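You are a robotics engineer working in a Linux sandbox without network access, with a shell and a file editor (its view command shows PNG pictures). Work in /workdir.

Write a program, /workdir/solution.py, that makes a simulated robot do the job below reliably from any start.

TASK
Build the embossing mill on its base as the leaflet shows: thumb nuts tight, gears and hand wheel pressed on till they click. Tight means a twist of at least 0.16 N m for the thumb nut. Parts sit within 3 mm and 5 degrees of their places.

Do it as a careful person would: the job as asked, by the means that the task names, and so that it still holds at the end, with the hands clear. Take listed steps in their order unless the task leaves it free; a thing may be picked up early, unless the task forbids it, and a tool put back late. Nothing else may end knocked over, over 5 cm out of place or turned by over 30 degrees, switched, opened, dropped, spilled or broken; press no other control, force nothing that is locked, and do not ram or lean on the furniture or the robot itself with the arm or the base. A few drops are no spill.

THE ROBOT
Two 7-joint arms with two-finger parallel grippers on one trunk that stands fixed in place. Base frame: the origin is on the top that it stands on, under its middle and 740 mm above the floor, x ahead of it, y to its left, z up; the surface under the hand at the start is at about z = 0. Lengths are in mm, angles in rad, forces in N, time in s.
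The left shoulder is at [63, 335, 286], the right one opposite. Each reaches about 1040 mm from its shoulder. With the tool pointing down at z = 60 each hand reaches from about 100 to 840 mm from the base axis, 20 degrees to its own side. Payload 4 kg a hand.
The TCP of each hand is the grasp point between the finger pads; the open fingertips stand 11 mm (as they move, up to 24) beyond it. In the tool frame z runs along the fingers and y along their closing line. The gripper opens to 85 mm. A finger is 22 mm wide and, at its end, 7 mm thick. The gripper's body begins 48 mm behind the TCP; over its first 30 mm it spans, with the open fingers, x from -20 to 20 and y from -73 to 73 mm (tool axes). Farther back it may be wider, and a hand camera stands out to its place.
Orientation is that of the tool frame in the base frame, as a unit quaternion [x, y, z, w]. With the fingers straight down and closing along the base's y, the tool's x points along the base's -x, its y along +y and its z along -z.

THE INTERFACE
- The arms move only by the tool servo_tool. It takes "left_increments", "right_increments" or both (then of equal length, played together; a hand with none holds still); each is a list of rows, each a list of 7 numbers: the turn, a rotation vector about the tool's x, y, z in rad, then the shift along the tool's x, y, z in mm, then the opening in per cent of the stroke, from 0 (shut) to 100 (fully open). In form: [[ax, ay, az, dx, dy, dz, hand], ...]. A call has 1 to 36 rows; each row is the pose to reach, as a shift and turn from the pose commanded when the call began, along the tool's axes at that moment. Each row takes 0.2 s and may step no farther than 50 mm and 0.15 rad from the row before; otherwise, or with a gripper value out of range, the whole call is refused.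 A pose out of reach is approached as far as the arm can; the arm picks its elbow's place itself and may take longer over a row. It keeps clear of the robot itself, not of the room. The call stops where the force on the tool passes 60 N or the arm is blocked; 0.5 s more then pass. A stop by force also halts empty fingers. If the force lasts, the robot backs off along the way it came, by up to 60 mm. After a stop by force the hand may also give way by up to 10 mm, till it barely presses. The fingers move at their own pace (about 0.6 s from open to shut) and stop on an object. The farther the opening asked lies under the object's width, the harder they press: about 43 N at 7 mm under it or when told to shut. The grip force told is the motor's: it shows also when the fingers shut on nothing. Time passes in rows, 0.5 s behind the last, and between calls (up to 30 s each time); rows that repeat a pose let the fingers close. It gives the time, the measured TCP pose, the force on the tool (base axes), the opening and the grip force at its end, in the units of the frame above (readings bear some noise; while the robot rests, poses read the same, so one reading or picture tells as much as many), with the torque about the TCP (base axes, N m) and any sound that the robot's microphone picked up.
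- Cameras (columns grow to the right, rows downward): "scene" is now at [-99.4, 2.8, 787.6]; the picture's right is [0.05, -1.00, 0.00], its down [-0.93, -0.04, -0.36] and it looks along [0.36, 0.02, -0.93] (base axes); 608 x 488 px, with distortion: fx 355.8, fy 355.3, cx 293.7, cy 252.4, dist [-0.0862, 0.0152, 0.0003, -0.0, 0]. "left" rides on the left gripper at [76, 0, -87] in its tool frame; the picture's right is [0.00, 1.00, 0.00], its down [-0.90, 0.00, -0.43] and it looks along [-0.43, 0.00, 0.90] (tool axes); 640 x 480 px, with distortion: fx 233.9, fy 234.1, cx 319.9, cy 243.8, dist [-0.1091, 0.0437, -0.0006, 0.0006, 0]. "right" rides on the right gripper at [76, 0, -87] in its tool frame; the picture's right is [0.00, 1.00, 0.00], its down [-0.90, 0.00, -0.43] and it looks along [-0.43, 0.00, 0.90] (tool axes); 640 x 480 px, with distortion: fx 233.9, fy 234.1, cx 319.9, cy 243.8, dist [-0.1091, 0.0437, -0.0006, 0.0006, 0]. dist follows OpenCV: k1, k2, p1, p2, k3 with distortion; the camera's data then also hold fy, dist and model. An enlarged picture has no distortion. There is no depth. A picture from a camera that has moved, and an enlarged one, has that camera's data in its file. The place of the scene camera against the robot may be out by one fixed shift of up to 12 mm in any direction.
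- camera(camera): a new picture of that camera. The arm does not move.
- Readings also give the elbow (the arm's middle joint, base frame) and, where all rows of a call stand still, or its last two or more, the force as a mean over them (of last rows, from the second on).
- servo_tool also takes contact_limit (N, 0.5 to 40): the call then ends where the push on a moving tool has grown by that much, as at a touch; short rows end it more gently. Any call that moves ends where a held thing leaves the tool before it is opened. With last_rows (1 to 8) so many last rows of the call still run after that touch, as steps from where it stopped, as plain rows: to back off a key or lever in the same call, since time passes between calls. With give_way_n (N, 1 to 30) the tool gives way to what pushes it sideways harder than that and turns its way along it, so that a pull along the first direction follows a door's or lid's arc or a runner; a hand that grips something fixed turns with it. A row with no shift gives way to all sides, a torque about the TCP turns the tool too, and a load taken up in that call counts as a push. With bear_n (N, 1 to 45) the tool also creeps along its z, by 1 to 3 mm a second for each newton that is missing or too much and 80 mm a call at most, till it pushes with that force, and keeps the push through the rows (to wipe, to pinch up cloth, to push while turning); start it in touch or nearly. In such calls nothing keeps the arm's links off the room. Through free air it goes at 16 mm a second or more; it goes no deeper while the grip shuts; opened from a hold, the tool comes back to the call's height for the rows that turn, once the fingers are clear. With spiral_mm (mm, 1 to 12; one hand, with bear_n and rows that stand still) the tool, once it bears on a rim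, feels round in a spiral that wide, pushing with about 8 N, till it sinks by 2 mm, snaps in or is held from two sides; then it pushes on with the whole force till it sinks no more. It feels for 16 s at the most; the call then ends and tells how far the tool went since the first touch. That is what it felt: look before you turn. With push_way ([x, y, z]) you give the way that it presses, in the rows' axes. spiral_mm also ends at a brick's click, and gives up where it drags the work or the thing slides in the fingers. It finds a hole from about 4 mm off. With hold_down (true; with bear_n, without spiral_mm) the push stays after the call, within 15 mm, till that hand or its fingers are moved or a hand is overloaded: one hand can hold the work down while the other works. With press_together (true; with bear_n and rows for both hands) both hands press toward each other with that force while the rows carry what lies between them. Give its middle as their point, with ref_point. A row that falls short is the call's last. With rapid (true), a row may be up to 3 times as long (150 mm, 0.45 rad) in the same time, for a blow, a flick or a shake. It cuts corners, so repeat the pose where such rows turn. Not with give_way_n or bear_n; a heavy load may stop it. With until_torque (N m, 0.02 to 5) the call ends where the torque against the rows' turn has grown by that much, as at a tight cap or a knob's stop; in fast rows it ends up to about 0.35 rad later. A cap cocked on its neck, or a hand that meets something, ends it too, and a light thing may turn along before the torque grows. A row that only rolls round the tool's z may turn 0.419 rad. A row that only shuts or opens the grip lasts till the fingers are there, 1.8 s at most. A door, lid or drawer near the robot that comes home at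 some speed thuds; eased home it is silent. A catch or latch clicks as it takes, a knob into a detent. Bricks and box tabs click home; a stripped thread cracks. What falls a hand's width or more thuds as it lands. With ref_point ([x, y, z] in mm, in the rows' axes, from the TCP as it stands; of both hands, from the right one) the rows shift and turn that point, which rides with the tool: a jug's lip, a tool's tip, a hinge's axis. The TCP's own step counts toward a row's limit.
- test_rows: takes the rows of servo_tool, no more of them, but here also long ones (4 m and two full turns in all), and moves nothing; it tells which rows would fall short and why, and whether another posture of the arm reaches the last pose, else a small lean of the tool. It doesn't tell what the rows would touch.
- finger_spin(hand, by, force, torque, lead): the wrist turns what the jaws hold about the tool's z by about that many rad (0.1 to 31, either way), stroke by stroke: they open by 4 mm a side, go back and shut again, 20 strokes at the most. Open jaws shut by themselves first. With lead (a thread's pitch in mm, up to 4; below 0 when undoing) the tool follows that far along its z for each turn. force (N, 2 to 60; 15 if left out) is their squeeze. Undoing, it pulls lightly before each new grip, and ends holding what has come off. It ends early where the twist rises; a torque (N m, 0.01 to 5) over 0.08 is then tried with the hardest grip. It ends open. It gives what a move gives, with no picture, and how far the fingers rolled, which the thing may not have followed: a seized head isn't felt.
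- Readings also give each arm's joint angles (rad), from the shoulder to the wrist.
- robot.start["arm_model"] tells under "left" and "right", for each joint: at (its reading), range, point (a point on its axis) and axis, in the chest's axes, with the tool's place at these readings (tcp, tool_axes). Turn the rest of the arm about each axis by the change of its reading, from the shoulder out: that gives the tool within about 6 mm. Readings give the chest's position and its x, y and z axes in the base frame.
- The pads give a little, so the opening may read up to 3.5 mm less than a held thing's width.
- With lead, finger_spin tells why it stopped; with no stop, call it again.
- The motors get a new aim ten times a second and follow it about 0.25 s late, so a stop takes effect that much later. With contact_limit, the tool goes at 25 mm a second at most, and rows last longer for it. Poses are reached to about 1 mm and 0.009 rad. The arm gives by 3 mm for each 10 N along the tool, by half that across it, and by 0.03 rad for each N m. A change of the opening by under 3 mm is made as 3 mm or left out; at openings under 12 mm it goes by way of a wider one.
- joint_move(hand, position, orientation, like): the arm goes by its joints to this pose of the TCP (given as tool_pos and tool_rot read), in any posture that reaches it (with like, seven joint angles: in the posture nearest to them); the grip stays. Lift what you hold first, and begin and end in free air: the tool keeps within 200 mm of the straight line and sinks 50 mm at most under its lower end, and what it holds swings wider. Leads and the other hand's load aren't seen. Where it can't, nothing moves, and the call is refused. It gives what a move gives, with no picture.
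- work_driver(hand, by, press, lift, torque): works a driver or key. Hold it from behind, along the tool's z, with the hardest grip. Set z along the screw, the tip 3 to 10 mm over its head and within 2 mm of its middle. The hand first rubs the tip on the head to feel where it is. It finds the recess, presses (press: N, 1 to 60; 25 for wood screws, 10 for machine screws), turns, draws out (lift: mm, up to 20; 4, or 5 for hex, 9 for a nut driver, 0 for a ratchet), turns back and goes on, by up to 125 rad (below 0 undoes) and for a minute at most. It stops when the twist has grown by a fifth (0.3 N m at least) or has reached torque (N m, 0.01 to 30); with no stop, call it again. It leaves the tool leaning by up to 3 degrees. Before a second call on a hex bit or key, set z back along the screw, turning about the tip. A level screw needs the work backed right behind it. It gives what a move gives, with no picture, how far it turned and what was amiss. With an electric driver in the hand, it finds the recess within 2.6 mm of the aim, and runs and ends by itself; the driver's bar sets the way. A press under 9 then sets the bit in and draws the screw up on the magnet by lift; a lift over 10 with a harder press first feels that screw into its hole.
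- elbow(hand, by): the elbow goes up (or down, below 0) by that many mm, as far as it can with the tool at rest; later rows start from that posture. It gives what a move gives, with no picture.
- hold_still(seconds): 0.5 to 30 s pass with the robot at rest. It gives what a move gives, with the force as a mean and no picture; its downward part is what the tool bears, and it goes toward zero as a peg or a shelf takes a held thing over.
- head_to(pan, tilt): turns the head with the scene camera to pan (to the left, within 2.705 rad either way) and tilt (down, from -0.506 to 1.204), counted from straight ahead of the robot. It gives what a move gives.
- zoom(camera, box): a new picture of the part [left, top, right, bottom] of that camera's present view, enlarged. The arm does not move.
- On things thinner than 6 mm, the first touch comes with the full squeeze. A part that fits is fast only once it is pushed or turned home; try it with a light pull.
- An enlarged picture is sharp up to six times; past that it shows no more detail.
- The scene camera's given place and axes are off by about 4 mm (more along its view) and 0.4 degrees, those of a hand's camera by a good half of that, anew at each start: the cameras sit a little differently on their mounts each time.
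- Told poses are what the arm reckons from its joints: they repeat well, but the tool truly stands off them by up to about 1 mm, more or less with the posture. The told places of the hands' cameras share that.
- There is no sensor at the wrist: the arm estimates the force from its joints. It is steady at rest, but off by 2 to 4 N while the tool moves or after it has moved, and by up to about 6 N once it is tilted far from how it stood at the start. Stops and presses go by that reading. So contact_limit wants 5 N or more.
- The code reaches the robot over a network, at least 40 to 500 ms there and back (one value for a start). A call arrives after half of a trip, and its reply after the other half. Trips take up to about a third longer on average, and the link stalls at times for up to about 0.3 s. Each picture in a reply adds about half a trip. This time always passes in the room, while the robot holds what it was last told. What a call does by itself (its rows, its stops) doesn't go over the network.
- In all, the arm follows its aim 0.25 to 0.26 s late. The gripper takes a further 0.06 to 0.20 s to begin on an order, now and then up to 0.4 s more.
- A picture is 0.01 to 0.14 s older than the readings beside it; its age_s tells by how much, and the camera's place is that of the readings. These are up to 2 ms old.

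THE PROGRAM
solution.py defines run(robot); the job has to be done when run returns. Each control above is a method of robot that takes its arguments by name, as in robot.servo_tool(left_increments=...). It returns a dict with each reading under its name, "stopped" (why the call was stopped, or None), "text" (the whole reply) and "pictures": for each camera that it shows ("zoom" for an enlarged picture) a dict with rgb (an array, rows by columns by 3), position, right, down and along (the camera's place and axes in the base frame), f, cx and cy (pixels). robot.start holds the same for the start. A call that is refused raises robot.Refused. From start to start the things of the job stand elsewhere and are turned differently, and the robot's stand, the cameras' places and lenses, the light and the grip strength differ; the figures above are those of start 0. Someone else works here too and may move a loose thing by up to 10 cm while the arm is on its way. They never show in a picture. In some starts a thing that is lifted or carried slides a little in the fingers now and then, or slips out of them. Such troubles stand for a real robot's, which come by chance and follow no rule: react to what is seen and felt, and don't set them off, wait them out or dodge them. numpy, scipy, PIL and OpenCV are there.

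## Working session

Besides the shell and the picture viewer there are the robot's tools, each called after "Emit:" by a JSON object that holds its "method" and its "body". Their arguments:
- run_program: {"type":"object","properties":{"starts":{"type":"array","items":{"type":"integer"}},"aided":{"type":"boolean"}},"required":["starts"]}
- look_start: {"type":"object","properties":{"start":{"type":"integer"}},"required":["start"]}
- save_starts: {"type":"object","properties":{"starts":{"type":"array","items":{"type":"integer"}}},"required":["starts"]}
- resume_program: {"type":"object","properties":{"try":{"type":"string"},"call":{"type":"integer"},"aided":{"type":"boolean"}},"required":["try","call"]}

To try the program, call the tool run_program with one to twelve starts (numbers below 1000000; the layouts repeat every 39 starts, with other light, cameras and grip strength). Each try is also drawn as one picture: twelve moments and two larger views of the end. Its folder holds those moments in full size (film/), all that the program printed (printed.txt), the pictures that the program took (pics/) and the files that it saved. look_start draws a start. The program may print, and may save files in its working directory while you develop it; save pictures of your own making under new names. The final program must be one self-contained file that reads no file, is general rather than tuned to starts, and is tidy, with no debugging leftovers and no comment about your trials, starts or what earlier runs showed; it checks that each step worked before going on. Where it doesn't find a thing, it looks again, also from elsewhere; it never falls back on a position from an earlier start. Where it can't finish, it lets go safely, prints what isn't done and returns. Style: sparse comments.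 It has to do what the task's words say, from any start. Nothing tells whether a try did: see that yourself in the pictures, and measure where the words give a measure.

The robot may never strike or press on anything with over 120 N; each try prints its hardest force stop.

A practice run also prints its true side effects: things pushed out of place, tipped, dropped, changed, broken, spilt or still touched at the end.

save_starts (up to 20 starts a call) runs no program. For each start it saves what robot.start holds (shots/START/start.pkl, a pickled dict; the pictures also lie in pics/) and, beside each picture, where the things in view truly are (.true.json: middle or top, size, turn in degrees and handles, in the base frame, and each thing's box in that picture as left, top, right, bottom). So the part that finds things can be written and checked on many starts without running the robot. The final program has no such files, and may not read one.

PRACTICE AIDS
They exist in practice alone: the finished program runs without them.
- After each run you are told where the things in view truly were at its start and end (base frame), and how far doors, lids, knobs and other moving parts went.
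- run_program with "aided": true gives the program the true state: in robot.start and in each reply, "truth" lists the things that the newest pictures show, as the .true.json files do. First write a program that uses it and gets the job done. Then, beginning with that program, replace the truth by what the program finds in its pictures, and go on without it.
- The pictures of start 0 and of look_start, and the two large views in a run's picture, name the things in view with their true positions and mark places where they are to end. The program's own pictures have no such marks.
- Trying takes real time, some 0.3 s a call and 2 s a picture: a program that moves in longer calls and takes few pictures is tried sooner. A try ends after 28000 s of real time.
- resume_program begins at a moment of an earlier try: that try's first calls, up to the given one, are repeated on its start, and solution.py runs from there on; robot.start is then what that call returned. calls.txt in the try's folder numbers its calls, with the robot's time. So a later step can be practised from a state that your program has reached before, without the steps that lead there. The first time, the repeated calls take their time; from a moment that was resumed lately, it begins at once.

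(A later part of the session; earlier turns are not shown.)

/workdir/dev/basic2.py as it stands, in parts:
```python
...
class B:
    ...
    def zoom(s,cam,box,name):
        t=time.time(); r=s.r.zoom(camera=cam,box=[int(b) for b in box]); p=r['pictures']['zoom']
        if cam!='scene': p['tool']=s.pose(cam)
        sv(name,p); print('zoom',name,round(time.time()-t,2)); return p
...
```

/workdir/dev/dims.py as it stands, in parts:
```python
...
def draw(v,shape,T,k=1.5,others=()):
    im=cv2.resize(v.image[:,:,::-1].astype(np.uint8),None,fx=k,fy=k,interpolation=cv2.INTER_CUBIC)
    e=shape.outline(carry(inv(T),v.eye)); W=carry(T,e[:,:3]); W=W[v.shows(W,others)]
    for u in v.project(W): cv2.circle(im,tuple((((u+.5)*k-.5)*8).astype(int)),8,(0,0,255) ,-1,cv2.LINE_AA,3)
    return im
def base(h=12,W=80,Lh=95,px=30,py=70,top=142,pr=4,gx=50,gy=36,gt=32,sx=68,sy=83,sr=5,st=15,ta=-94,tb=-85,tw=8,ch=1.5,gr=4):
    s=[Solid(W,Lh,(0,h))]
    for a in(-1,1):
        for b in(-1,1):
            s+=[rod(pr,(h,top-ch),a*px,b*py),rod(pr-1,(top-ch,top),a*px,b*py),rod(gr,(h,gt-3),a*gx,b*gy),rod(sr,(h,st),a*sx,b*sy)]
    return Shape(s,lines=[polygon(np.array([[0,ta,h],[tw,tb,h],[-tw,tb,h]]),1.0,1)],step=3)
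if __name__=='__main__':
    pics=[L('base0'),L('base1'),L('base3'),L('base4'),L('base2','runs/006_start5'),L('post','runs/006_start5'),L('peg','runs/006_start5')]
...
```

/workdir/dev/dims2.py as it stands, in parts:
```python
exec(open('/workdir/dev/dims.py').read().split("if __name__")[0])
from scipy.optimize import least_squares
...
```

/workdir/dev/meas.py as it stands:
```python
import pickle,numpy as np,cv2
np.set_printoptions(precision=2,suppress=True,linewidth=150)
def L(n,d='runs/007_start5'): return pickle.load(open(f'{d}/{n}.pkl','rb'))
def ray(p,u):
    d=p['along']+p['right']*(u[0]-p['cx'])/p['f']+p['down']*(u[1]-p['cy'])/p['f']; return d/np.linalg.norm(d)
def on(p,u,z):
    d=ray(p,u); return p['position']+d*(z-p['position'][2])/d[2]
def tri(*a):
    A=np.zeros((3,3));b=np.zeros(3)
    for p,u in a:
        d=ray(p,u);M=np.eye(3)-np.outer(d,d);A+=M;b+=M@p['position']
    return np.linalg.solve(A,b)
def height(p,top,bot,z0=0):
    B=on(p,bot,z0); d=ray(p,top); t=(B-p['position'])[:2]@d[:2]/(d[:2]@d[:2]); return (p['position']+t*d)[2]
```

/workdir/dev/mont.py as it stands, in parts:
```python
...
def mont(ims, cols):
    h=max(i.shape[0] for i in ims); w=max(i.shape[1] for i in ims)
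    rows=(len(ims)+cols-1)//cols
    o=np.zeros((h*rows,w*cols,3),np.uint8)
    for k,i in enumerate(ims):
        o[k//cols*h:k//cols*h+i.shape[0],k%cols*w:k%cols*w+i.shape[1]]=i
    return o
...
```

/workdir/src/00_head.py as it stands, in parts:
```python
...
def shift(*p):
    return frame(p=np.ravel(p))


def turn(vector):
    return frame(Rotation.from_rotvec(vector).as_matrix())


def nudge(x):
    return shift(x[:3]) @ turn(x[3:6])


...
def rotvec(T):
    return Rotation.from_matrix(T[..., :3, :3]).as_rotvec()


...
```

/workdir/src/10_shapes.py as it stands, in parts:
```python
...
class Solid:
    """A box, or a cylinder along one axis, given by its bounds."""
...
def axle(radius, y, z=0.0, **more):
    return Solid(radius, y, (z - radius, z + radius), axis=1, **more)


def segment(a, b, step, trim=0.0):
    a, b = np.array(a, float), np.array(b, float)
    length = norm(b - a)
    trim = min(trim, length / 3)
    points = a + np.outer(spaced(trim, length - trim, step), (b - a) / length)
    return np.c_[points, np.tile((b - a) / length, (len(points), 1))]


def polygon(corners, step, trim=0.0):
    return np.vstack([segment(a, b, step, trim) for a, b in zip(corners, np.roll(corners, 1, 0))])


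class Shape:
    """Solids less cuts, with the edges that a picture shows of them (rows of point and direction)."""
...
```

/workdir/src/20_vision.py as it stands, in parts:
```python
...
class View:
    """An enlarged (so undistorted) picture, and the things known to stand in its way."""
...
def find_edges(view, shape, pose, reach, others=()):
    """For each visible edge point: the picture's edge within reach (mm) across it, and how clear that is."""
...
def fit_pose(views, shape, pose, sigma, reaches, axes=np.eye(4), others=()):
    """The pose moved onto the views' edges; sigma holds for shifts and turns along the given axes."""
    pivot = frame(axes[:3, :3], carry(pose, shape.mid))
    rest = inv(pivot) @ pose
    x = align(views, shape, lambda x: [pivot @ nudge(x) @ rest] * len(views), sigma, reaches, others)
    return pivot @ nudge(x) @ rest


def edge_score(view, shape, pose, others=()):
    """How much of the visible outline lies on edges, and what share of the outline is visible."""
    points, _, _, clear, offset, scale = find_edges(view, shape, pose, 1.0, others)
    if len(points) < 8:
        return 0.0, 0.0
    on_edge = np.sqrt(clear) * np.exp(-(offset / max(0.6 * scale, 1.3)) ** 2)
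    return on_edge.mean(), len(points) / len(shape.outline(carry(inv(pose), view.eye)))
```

View /workdir/view/a.jpg

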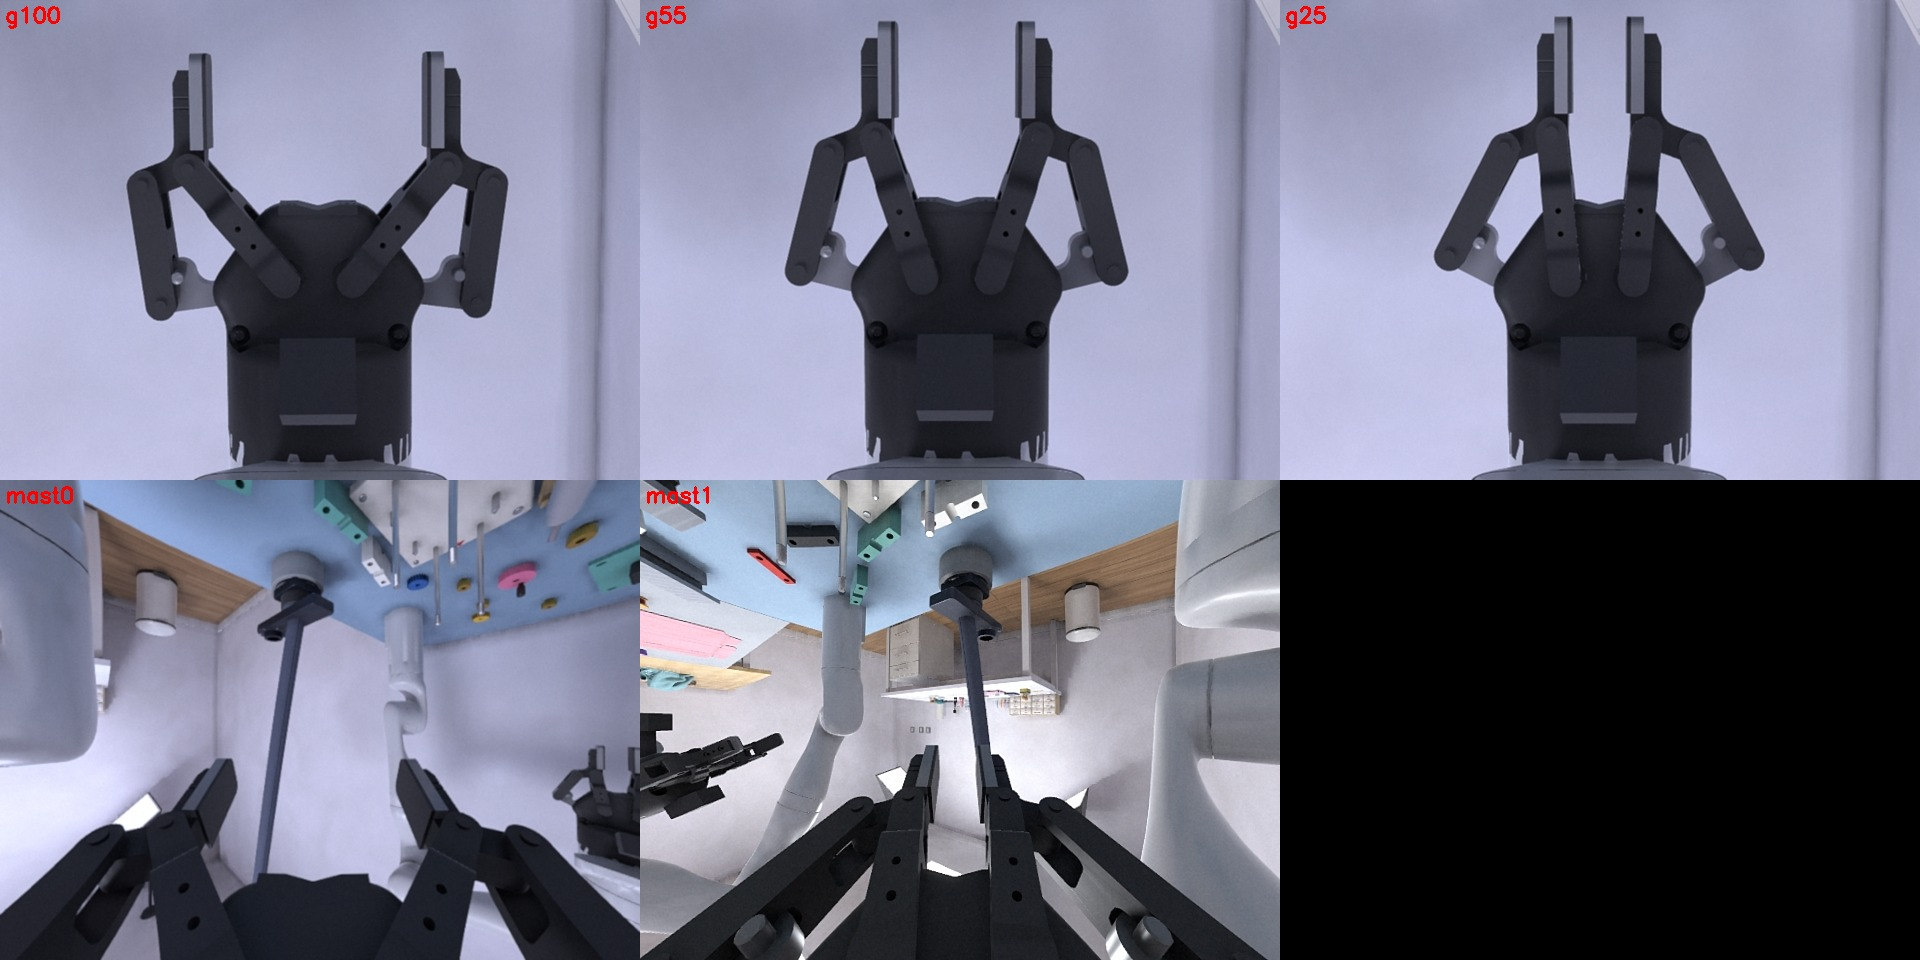

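```bash
cd /workdir
python3 - <<'E'
import sys; sys.path.insert(0,'dev')
from meas import *
d='runs/008_start5'
def tool(n,pts,x=0):
    p=L(n,d); t,R=pickle.load(open(f'{d}/{n}T.pkl','rb')); o=R.T@(p['position']-t); out=[]
    for u in pts:
        r=R.T@ray(p,u); out.append((o+r*(x-o[0])/r[0])[1:].round(1).tolist())
    return out
print('pad',tool('g100',[(189,54),(205,54),(205,148),(429,52),(445,52)],-11))
print('back',tool('g100',[(173,72),(173,155),(460,70)],-7))
print('knuckle',tool('g100',[(127,182),(143,170),(507,180),(145,310),(160,320),(492,305)],-13))
print('inner',tool('g100',[(189,168),(284,281),(447,166)],-19))
print('palm',tool('g100',[(280,201),(358,201),(213,290),(424,287)],-10),tool('g100',[(227,400),(411,400),(230,460)],0))
print('box',tool('g100',[(280,338),(356,338),(280,414)],-58))
o=1280
print('25 pad',tool('g25',[(1554-o,17),(1572-o,17),(1572-o,113),(1627-o,17)],-11),tool('g25',[(1537-o,34),(1537-o,115)],-7),tool('g25',[(1495-o,140),(1510-o,132),(1434-o,257),(1450-o,271),(1765-o,257)],-13))
def und(p,u):
    K=np.array([[p['f'],0,p['cx']],[0,p['fy'],p['cy']],[0,0,1]]); v=cv2.undistortPoints(np.array([[u]],float),K,np.array(p['dist']))[0,0]
    return (v[0]*p['f']+p['cx'],v[1]*p['f']+p['cy'])
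a,b=L('mast0',d),L('mast1',d)
for n,u,v in [('col base',(294,620-480),(966-640,616-480)),('plate front',(329,606-480),(936-640,600-480)),('ped',(298,566-480),(966-640,560-480))]:
    print(n,tri((a,und(a,u)),(b,und(b,v))))
for u in [(294,620),(280,740),(262,872)]:
    r=ray(a,und(a,(u[0],u[1]-480))); print(a['position']-r*a['position'][1]/r[1])
s=pickle.load(open('shots/5/start.pkl','rb'))['pictures']
sc=s['scene']
print('leaflet bottom',on(sc,und(sc,(257,218)),0),on(sc,und(sc,(403,219)),0))
g=L('gs')
print('top',tri((sc,und(sc,(253,106))),(g,und(g,(1209-640,697-480)))), 'bottom',tri((sc,und(sc,(257,218))),(g,und(g,(1030-640,480-480)))))
print('top r',tri((sc,und(sc,(417,107))),(g,und(g,(1043-640,699-480)))), tri((sc,und(sc,(403,219))),(g,und(g,(993-640,600-480)))))
for u in [(33,457),(602,448),(92,170),(515,172)]: print(on(sc,und(sc,u),0))
E
```

```text
pad [[-52.5, 11.2], [-46.0, 11.1], [-46.8, -27.1], [45.2, 11.0], [51.7, 11.0]]
back [[-58.6, 3.9], [-59.4, -29.6], [57.3, 3.5]]
knuckle [[-79.6, -40.9], [-72.9, -36.0], [77.7, -41.8], [-73.7, -94.8], [-67.5, -99.1], [71.8, -94.3]]
inner [[-54.7, -35.8], [-15.5, -84.2], [53.6, -36.1]]
palm [[-16.3, -49.2], [15.8, -49.5], [-44.7, -86.0], [42.9, -85.7]] [[-38.8, -129.8], [36.5, -130.7], [-38.1, -155.1]]
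box [[-19.4, -118.1], [16.1, -118.6], [-19.9, -154.5]]
25 pad [[-19.0, 25.0], [-11.7, 25.0], [-11.9, -13.8], [10.6, 24.9]] [[-25.7, 17.9], [-25.9, -14.5]] [[-43.7, -24.8], [-37.5, -21.6], [-69.7, -73.5], [-63.2, -79.4], [68.3, -73.8]]
col base [ -7.29   1.98 100.36]
plate front [ 81.68  -0.03 106.53]
ped [-1.4  -1.67 -7.63]
[-10.92   0.   100.99]
[-55.69   0.   335.06]
[-137.66    0.    657.41]
leaflet bottom [509.46 103.48   0.  ] [ 506.31 -313.67    0.  ]
top [675.1  105.08 258.8 ] bottom [486.61  96.36  42.99]
top r [ 652.48 -305.03  264.99] [ 512.98 -317.11   -8.33]
[-103.08  544.11   -0.  ]
[ -93.57 -658.47    0.  ]
[707.85 652.12   0.  ]
[ 699.28 -719.68    0.  ]
```

```bash
cd /workdir
cat > dev/dims3.py <<'E'
exec(open('/workdir/dev/dims.py').read().split("if __name__")[0])
def bar(height, grooves=(),hr=4.8,gr=6.3):
    cuts = [rod(hr, (0, height), x) for x in (-30, 30)] + [axle(gr, 10, z) for z in grooves]
    lips = [segment((x, -10, z), (x, 10, z), 2, 1.5) for x in (-gr, gr) for z in grooves]
    return Shape([Solid(42, 10, (0, height))], cuts, lips)
def table(): return Shape([Solid(27,57,(48,55)),Solid(6,48,(24,48)),Solid(14,48,(0,24))],step=3)
def roller(end,b=59,j=83,jr=6,sr=4.5): return Shape([axle(15.5,b),axle(jr,(b,j)),axle(jr,(-j,-b)),axle(sr,(-end,-j))])
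def bridge(t=8,hl=25,hw=7): return Shape([Solid(42,82,(0,t)),Solid(hw,hl,(t,32))],[rod(4.8,(0,t),x,y) for x in(-30,30) for y in(-70,70)],step=3)
def nut(r=12.8,c=9,ch=5,b=4.45): return Shape([rod(r,(ch,18)),rod(c,(0,ch))],[rod(b,(0,18))])
def gear(n=22,ro=21.5,ri=18,a=.045,b=.09,h=12):
    ang=(np.arange(n)[:,None]*2*pi/n+[-b,-a,a,b]).ravel(); r=np.tile([ri,ro,ro,ri],n)
    return Shape([rod(ri,(0,h),edged=False)],[rod(5,(0,h))],[polygon(np.c_[r*np.cos(ang),r*np.sin(ang),0*r+z],2) for z in(h,)])
def wheel(h=16,k=20,kr=6.5,kt=44): return Shape([rod(28,(0,h)),rod(kr,(h+8,kt),k),rod(4,(h,h+8),k)],[rod(5,(0,h))])
dR=nudge(np.r_[1.2,-.13,-2.96,np.radians([-.24,-.02,-.08])])
def P(x,y,yaw,z=0): return shift(x,y,z)@turn(Z*np.radians(yaw))
ims=[]
def go(names,sh,T,d=np.eye(4),sig=[5,5,3,.003,.003,.1],show=(0,1)):
    V=[View(L(n),d) for n in names]; T=fit_pose(V,sh,T,sig,[4,3,2,1.5,1,.6])
    print(names,T[:3,3],np.degrees(rotvec(T)),[round(edge_score(v,sh,T)[0],2) for v in V])
    for i in show: ims.append(draw(V[i],sh,T,1))
    return T
go(['bridge0','bridge1'],bridge(),P(453,-445,12),dR,show=(1,))
go(['wheel0','wheel1'],wheel(),P(304.5,-306,-70),dR)
go(['gear0','gear1'],gear(),P(153,-197,0),dR)
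go(['nut2'],nut(),P(376,-255,0),dR,show=(0,))
go(['roll0'],roller(112),P(360,-99,-5.5,21.5),dR,show=(0,))
go(['roll0'],roller(94),P(431,-108,-5.5,21.5),dR,show=(0,))
go(['table1'],table(),P(366,190,76),show=(0,))
cv2.imwrite('view/a.jpg',mont(ims,3),[1,92])
E
python3 dev/dims3.py
```

```text
['bridge0', 'bridge1'] [ 452.89 -445.55   -0.57] [-0.03 -0.08 12.26] [np.float64(0.79), np.float64(0.75)]
['wheel0', 'wheel1'] [ 304.76 -305.24    2.22] [ -0.03   0.05 -66.5 ] [np.float64(0.83), np.float64(0.66)]
['gear0', 'gear1'] [ 152.21 -197.47    0.13] [ 0.09 -0.01  5.8 ] [np.float64(0.66), np.float64(0.8)]
['nut2'] [ 371.96 -255.5    -3.21] [0.01 0.   0.  ] [np.float64(0.8)]
['roll0'] [ 360.41 -101.04   20.72] [ 0.   -0.   -6.56] [np.float64(0.47)]
['roll0'] [ 431.19 -108.66   20.49] [-0.01  0.   -5.82] [np.float64(0.55)]
['table1'] [365.82 189.8   -0.43] [-0.11  0.08 76.  ] [np.float64(0.57)]
```

View /workdir/view/a.jpg

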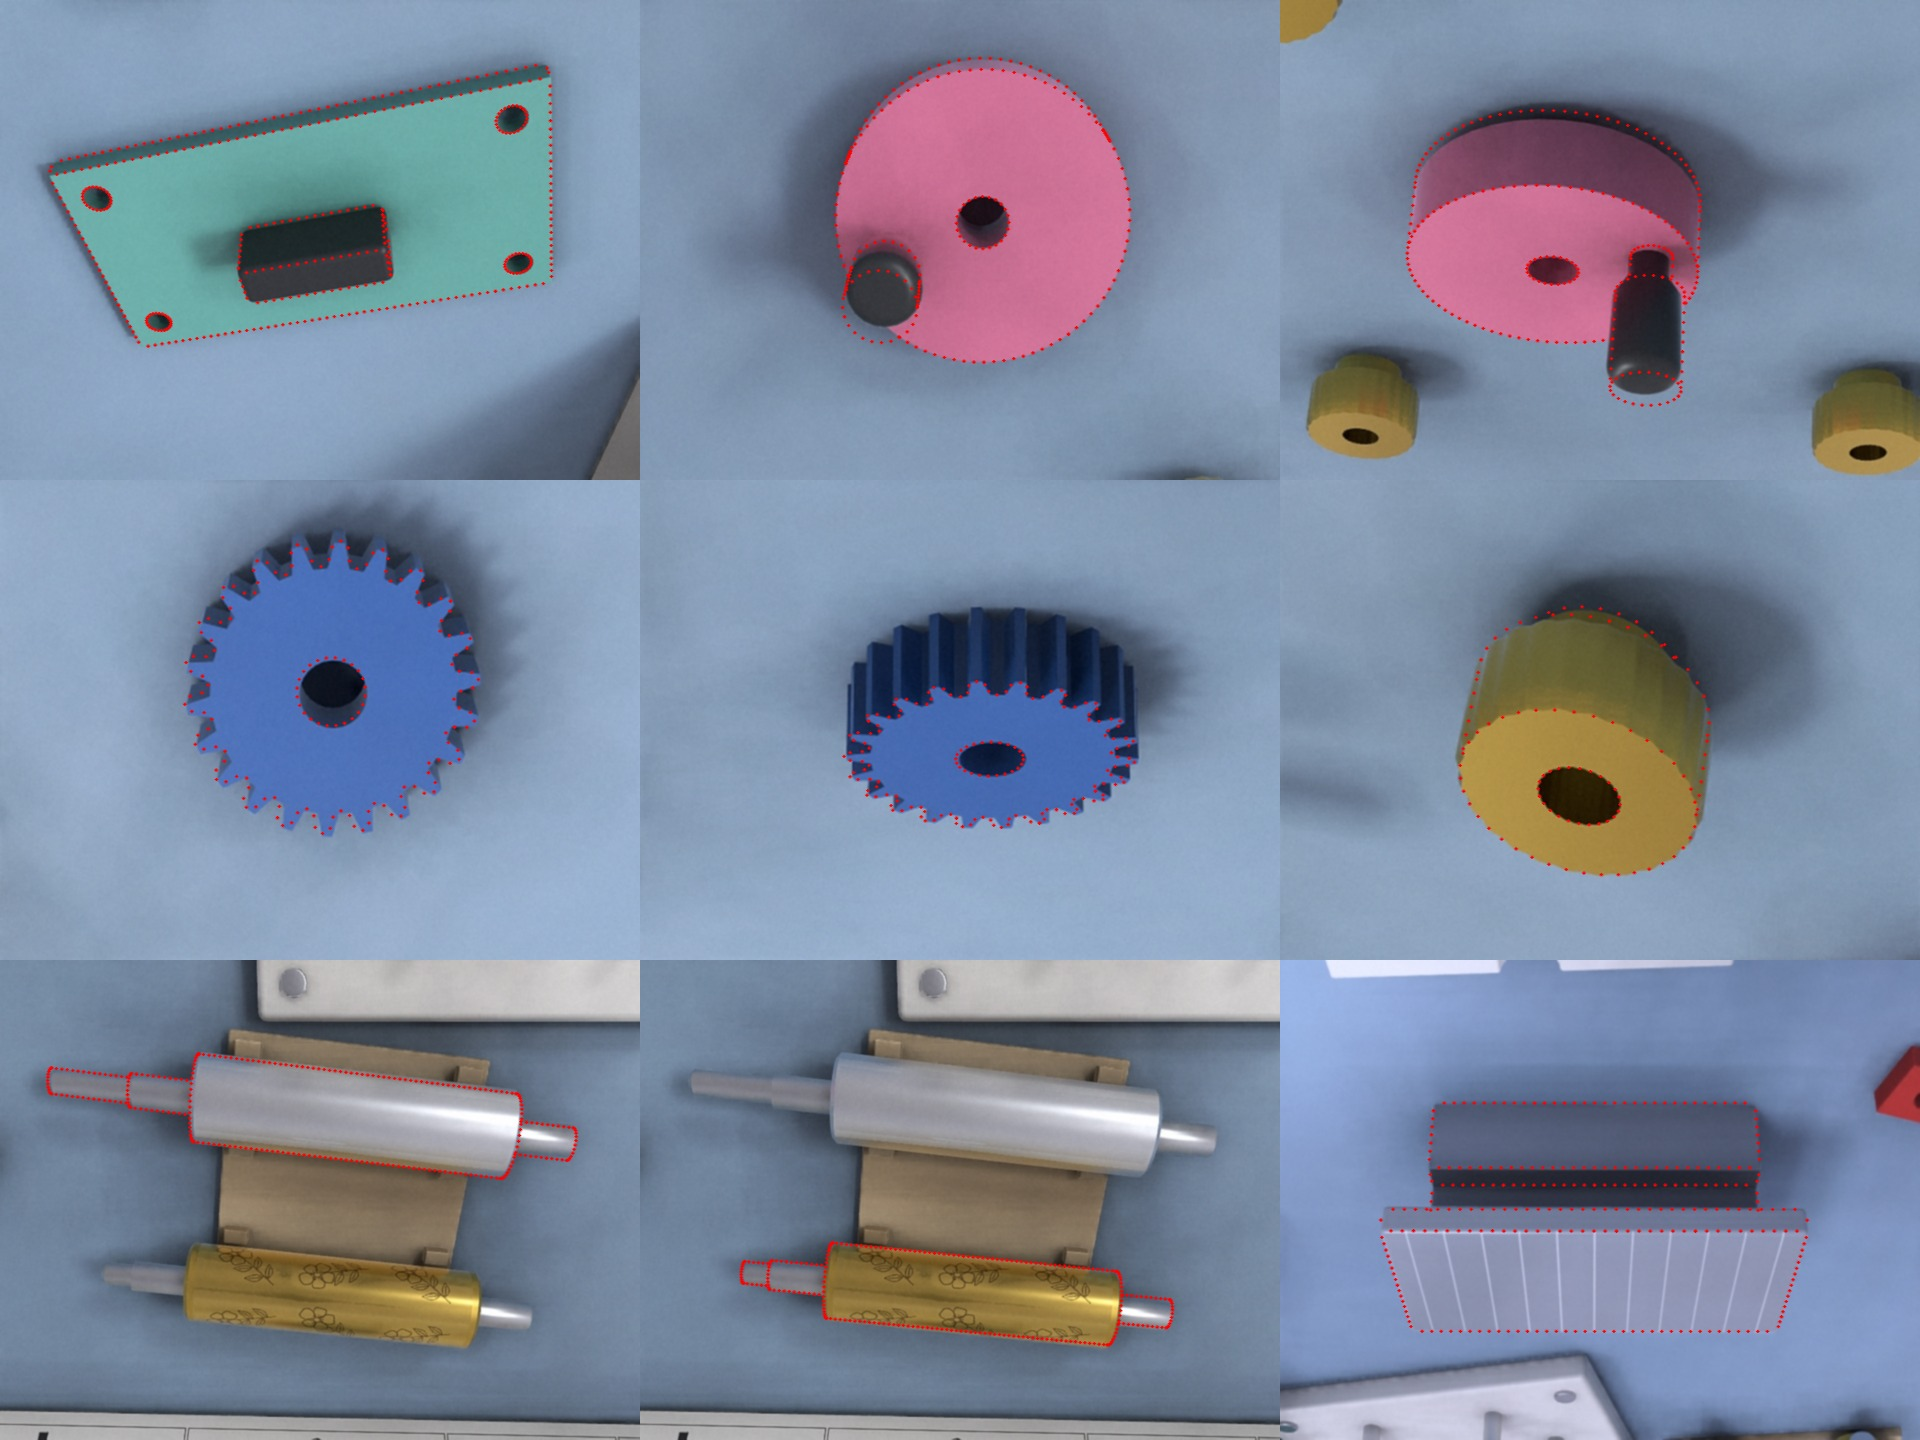

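```bash
cd /workdir; cat > dev/dims4.py <<'E'
exec(open('/workdir/dev/dims3.py').read().split("ims=[]")[0])
def wheel(hub=4,h=18,k=20,kr=6.5,kt=42,R=28,b=5,n=6,hr=9): return Shape([rod(R,(hub,h)),rod(hr,(0,hub)),rod(kr,(h+n,kt-1.5),k),rod(3.7,(h,h+n),k,edged=False)],[rod(b,(0,h))])
def gear(n=22,ro=21.5,ri=18,a=.045,b=.09,h=12,br=5):
    ang=(np.arange(n)[:,None]*2*pi/n+[-b,-a,a,b]).ravel(); r=np.tile([ri,ro,ro,ri],n)
    return Shape([rod(ri,(0,h),edged=False)],[rod(br,(0,h))],[polygon(np.c_[r*np.cos(ang),r*np.sin(ang),0*r+z],1) for z in(h,)])
def fine(v,sh,T):
    p,_,_,c,o,s=find_edges(v,sh,T,1.0); return (np.sqrt(c)*np.exp(-(o/s/.35)**2)).mean()
def search(name,mk,par,steps,names,T,d,sig=[3,3,.7,.002,.002,.1]):
    V=[View(L(n),d) for n in names]; Ts=[fit_pose([v],mk(**par),T,sig,[3,2,1,.6]) for v in V]
    def sc(p):
        sh=mk(**p); return np.mean([fine(v,sh,fit_pose([v],sh,t,sig,[1,.6])) for v,t in zip(V,Ts)])
    best=sc(par)
    for it in range(3):
        for k,s in steps.items():
            for m in (1,-1,.4,-.4):
                while True:
                    q=dict(par); q[k]=par[k]+s*m; v=sc(q)
                    if v>best+1e-3: best,par=v,q
                    else: break
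    print(name,{k:round(v,3) for k,v in par.items()},round(best,2),[t[:3,3] for t in Ts])
search('wheel',wheel,dict(hub=4,h=18,k=20,kr=6.5,kt=42,R=28,b=5),dict(hub=.5,k=.5,kr=.3,kt=1,R=.3,b=.2),['wheel0','wheel1'],P(304.7,-305.2,-70),dR)
search('gear',gear,dict(ro=21.5,ri=18,a=.045,b=.09,br=5),dict(ro=.3,ri=.3,a=.01,b=.01,br=.2),['gear0','gear1'],P(152.2,-197.3,5.8),dR)
search('nut',nut,dict(r=12.8,c=9,ch=5,b=4.45),dict(r=.2,c=.5,ch=.5,b=.2),['nut2'],P(375,-255.5,0),dR)
search('roll',lambda **k:roller(**k),dict(end=112,b=59,j=83,jr=6,sr=4.5),dict(end=.5,b=.5,j=.5,jr=.3,sr=.3),['roll0'],P(360.4,-101,-6.5,21.5),dR)
search('roll',lambda **k:roller(**k),dict(end=94,b=59,j=83,jr=6,sr=4.5),dict(end=.5,b=.5,j=.5,jr=.3,sr=.3),['roll0'],P(431.2,-108.7,-5.8,21.5),dR)
search('bar',lambda **k:bar(40,(0,40),**k),dict(hr=4.8,gr=6.3),dict(hr=.1,gr=.2),['white0','white1'],P(380,298,168),np.eye(4),[3,3,3,.005,.005,.1])
search('bridge',bridge,dict(t=8,hl=25,hw=7),dict(t=.5,hl=.5,hw=.3),['bridge0','bridge1'],P(453,-445.5,12.2),dR)
p=L('roll0'); a=cv2.resize(p['rgb'][95:165,40:220,::-1],None,fx=5,fy=5,interpolation=cv2.INTER_CUBIC); b=cv2.resize(p['rgb'][285:355,80:260,::-1],None,fx=5,fy=5,interpolation=cv2.INTER_CUBIC)
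cv2.imwrite('view/a.jpg',np.vstack([a,b]))
E
python3 dev/dims4.py
```

```text
wheel {'hub': 4, 'h': 18, 'k': 19.1, 'kr': 6.8, 'kt': 41, 'R': 28, 'b': 4.88} 0.83 [array([ 304.76, -305.2 ,    0.15]), array([ 305.03, -305.29,    0.38])]
gear {'ro': 21.5, 'ri': 18, 'a': 0.035, 'b': 0.09, 'br': 4.88} 0.95 [array([ 151.78, -197.52,    0.29]), array([ 152.61, -197.91,    0.4 ])]
nut {'r': 12.72, 'c': 9.9, 'ch': 6.0, 'b': 4.33} 0.75 [array([ 375.25, -256.24,   -0.48])]
roll {'end': 113.5, 'b': 57.8, 'j': 82.8, 'jr': 5.4, 'sr': 4.02} 0.48 [array([ 360.37, -101.03,   21.01])]
roll {'end': 92.5, 'b': 59.0, 'j': 83, 'jr': 6.84, 'sr': 5.22} 0.52 [array([ 431.01, -108.64,   20.98])]
bar {'hr': 4.66, 'gr': 6.42} 0.84 [array([380.64, 296.59,   0.09]), array([379.42, 299.27,   0.05])]
bridge {'t': 7.5, 'hl': 25.3, 'hw': 7} 0.75 [array([ 452.87, -445.83,   -0.4 ]), array([ 452.55, -445.29,   -0.12])]
```

View /workdir/view/a.jpg

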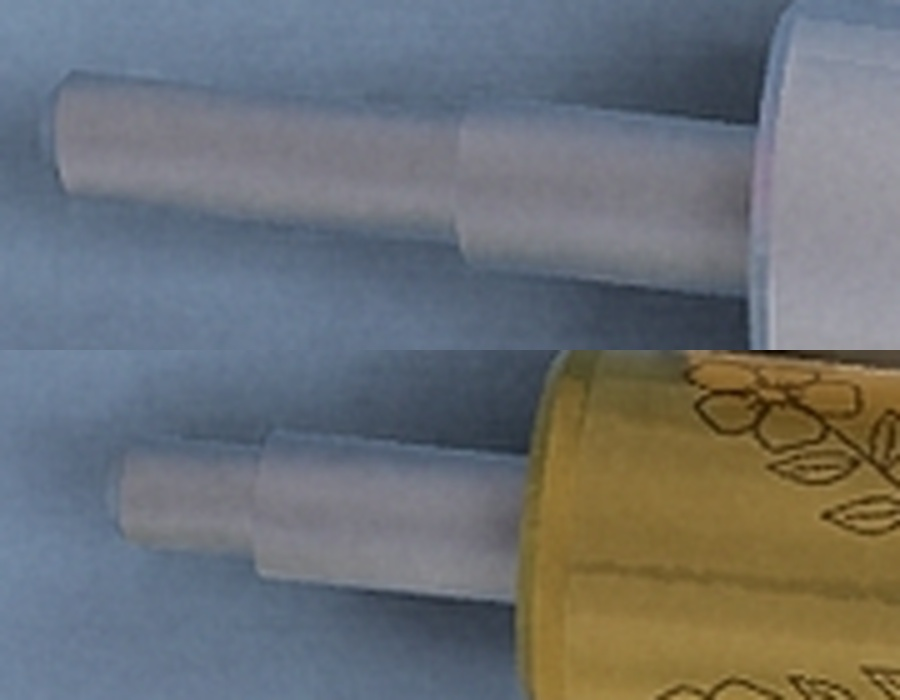

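```bash
cd /workdir
cat > solution.py <<'E'
import pickle
def run(robot):
    H,W=robot.start['pictures']['scene']['rgb'].shape[:2]
    out=[]
    for x in (0,int(.43*W)):
        for y in (0,int(.43*H)):
            out.append(robot.zoom(camera='scene',box=[x,y,x+int(.57*W),y+int(.57*H)])['pictures']['zoom'])
    pickle.dump((robot.start,out),open('tiles.pkl','wb'))
E
```

```text
(no output)
```

Emit:
{"method": "run_program", "body": {"starts": [0,12,30]}}

```text
start 0: the program ran to its end; ended at 1 s after 4 calls; force stops 0; side effects: none; picture: runs/009_start0/film.png
truly, at the start (base frame, mm): side cheek middle [375.0, -274.0, 20.0], turned -43.0 degrees; side cheek middle [155.0, 246.0, 20.0], turned 115.0 degrees; white bearing middle [68.0, -146.0, 20.0], turned 89.0 degrees; white bearing middle [-133.0, 101.0, 20.0], turned 152.0 degrees; black bearing middle [47.0, 138.0, 9.0], turned -31.0 degrees; black bearing middle [-68.0, -124.0, 9.0], turned -124.0 degrees; pressure pad middle [133.0, -14.0, 4.0], turned 80.0 degrees; pressure pad middle [-77.0, 157.0, 4.0], turned 51.0 degrees; feed table middle [244.0, 367.0, 28.0], turned 92.0 degrees; feed table middle [241.0, 96.0, 28.0], turned 118.0 degrees; plain roller middle [387.0, -80.0, 22.0], turned -121.0 degrees; patterned roller middle [422.0, -17.0, 22.0], turned -122.0 degrees; top bridge middle [553.0, -221.0, 16.0], turned 42.0 degrees; thumb nut middle [285.0, -370.0, 9.0], turned 45.0 degrees; thumb nut middle [167.0, -171.0, 9.0], turned 89.0 degrees; thumb nut middle [233.0, -258.0, 9.0], turned -68.0 degrees
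truly, at the end (base frame, mm): side cheek middle [375.0, -274.0, 20.0], turned -43.0 degrees; side cheek middle [155.0, 246.0, 20.0], turned 115.0 degrees; white bearing middle [68.0, -146.0, 20.0], turned 89.0 degrees; white bearing middle [-133.0, 101.0, 20.0], turned 152.0 degrees; black bearing middle [47.0, 138.0, 9.0], turned -31.0 degrees; black bearing middle [-68.0, -124.0, 9.0], turned -124.0 degrees; pressure pad middle [133.0, -14.0, 4.0], turned 80.0 degrees; pressure pad middle [-77.0, 157.0, 4.0], turned 51.0 degrees; feed table middle [244.0, 367.0, 28.0], turned 92.0 degrees; feed table middle [241.0, 96.0, 28.0], turned 118.0 degrees; plain roller middle [387.0, -80.0, 22.0], turned -121.0 degrees; patterned roller middle [422.0, -17.0, 22.0], turned -122.0 degrees; top bridge middle [553.0, -221.0, 16.0], turned 42.0 degrees; thumb nut middle [285.0, -370.0, 9.0], turned 45.0 degrees; thumb nut middle [167.0, -171.0, 9.0], turned 89.0 degrees; thumb nut middle [233.0, -258.0, 9.0], turned -68.0 degrees

start 12: the program ran to its end; ended at 0 s after 4 calls; force stops 0; side effects: none; picture: runs/009_start12/film.png
truly, at the start (base frame, mm): side cheek middle [180.0, 346.0, 20.0], turned -148.0 degrees; side cheek middle [512.0, 523.0, 20.0], turned 15.0 degrees; white bearing middle [378.0, 296.0, 20.0], turned 78.0 degrees; white bearing middle [377.0, 228.0, 20.0], turned -74.0 degrees; black bearing middle [146.0, 89.0, 9.0], turned -48.0 degrees; black bearing middle [134.0, 229.0, 9.0], turned 15.0 degrees; pressure pad middle [71.0, 434.0, 4.0], turned 138.0 degrees; pressure pad middle [207.0, 202.0, 4.0], turned -179.0 degrees; feed table middle [399.0, 406.0, 28.0], turned -120.0 degrees; feed table middle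 [239.0, 586.0, 28.0], turned 148.0 degrees; plain roller middle [420.0, 50.0, 22.0], turned -175.0 degrees; patterned roller middle [492.0, 59.0, 22.0], turned -177.0 degrees; top bridge middle [459.0, -257.0, 16.0], turned 6.0 degrees; thumb nut middle [312.0, -226.0, 9.0], turned 144.0 degrees; thumb nut middle [328.0, -46.0, 9.0], turned -92.0 degrees; thumb nut middle [379.0, -163.0, 9.0], turned -66.0 degrees
truly, at the end (base frame, mm): side cheek middle [180.0, 346.0, 20.0], turned -148.0 degrees; side cheek middle [512.0, 523.0, 20.0], turned 15.0 degrees; white bearing middle [378.0, 296.0, 20.0], turned 78.0 degrees; white bearing middle [377.0, 228.0, 20.0], turned -74.0 degrees; black bearing middle [146.0, 89.0, 9.0], turned -48.0 degrees; black bearing middle [134.0, 229.0, 9.0], turned 15.0 degrees; pressure pad middle [71.0, 434.0, 4.0], turned 138.0 degrees; pressure pad middle [207.0, 202.0, 4.0], turned -179.0 degrees; feed table middle [399.0, 406.0, 28.0], turned -120.0 degrees; feed table middle [239.0, 586.0, 28.0], turned 148.0 degrees; plain roller middle [420.0, 50.0, 22.0], turned -175.0 degrees; patterned roller middle [492.0, 59.0, 22.0], turned -177.0 degrees; top bridge middle [459.0, -257.0, 16.0], turned 6.0 degrees; thumb nut middle [312.0, -226.0, 9.0], turned 144.0 degrees; thumb nut middle [328.0, -46.0, 9.0], turned -92.0 degrees; thumb nut middle [379.0, -163.0, 9.0], turned -66.0 degrees

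start 30: the program ran to its end; ended at 1 s after 4 calls; force stops 0; side effects: none; picture: runs/009_start30/film.png
truly, at the start (base frame, mm): side cheek middle [291.0, -80.0, 20.0], turned -84.0 degrees; side cheek middle [288.0, 233.0, 20.0], turned 154.0 degrees; white bearing middle [357.0, 127.0, 20.0], turned -89.0 degrees; white bearing middle [100.0, 185.0, 20.0], turned -154.0 degrees; black bearing middle [173.0, -180.0, 9.0], turned -13.0 degrees; black bearing middle [351.0, 7.0, 9.0], turned 98.0 degrees; pressure pad middle [246.0, 56.0, 4.0], turned 1.0 degrees; pressure pad middle [452.0, 184.0, 4.0], turned 145.0 degrees; feed table middle [464.0, 62.0, 28.0], turned -78.0 degrees; feed table middle [652.0, 143.0, 28.0], turned 78.0 degrees; plain roller middle [430.0, -201.0, 22.0], turned -179.0 degrees; patterned roller middle [502.0, -197.0, 22.0], turned 179.0 degrees; top bridge middle [436.0, -463.0, 16.0], turned 1.0 degrees; thumb nut middle [193.0, -459.0, 9.0], turned 30.0 degrees; thumb nut middle [303.0, -504.0, 9.0], turned -82.0 degrees; thumb nut middle [253.0, -314.0, 9.0], turned 1.0 degrees
truly, at the end (base frame, mm): side cheek middle [291.0, -80.0, 20.0], turned -84.0 degrees; side cheek middle [288.0, 233.0, 20.0], turned 154.0 degrees; white bearing middle [357.0, 127.0, 20.0], turned -89.0 degrees; white bearing middle [100.0, 185.0, 20.0], turned -154.0 degrees; black bearing middle [173.0, -180.0, 9.0], turned -13.0 degrees; black bearing middle [351.0, 7.0, 9.0], turned 98.0 degrees; pressure pad middle [246.0, 56.0, 4.0], turned 1.0 degrees; pressure pad middle [452.0, 184.0, 4.0], turned 145.0 degrees; feed table middle [464.0, 62.0, 28.0], turned -78.0 degrees; feed table middle [652.0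, 143.0, 28.0], turned 78.0 degrees; plain roller middle [430.0, -201.0, 22.0], turned -179.0 degrees; patterned roller middle [502.0, -197.0, 22.0], turned 179.0 degrees; top bridge middle [436.0, -463.0, 16.0], turned 1.0 degrees; thumb nut middle [193.0, -459.0, 9.0], turned 30.0 degrees; thumb nut middle [303.0, -504.0, 9.0], turned -82.0 degrees; thumb nut middle [253.0, -314.0, 9.0], turned 1.0 degrees
```

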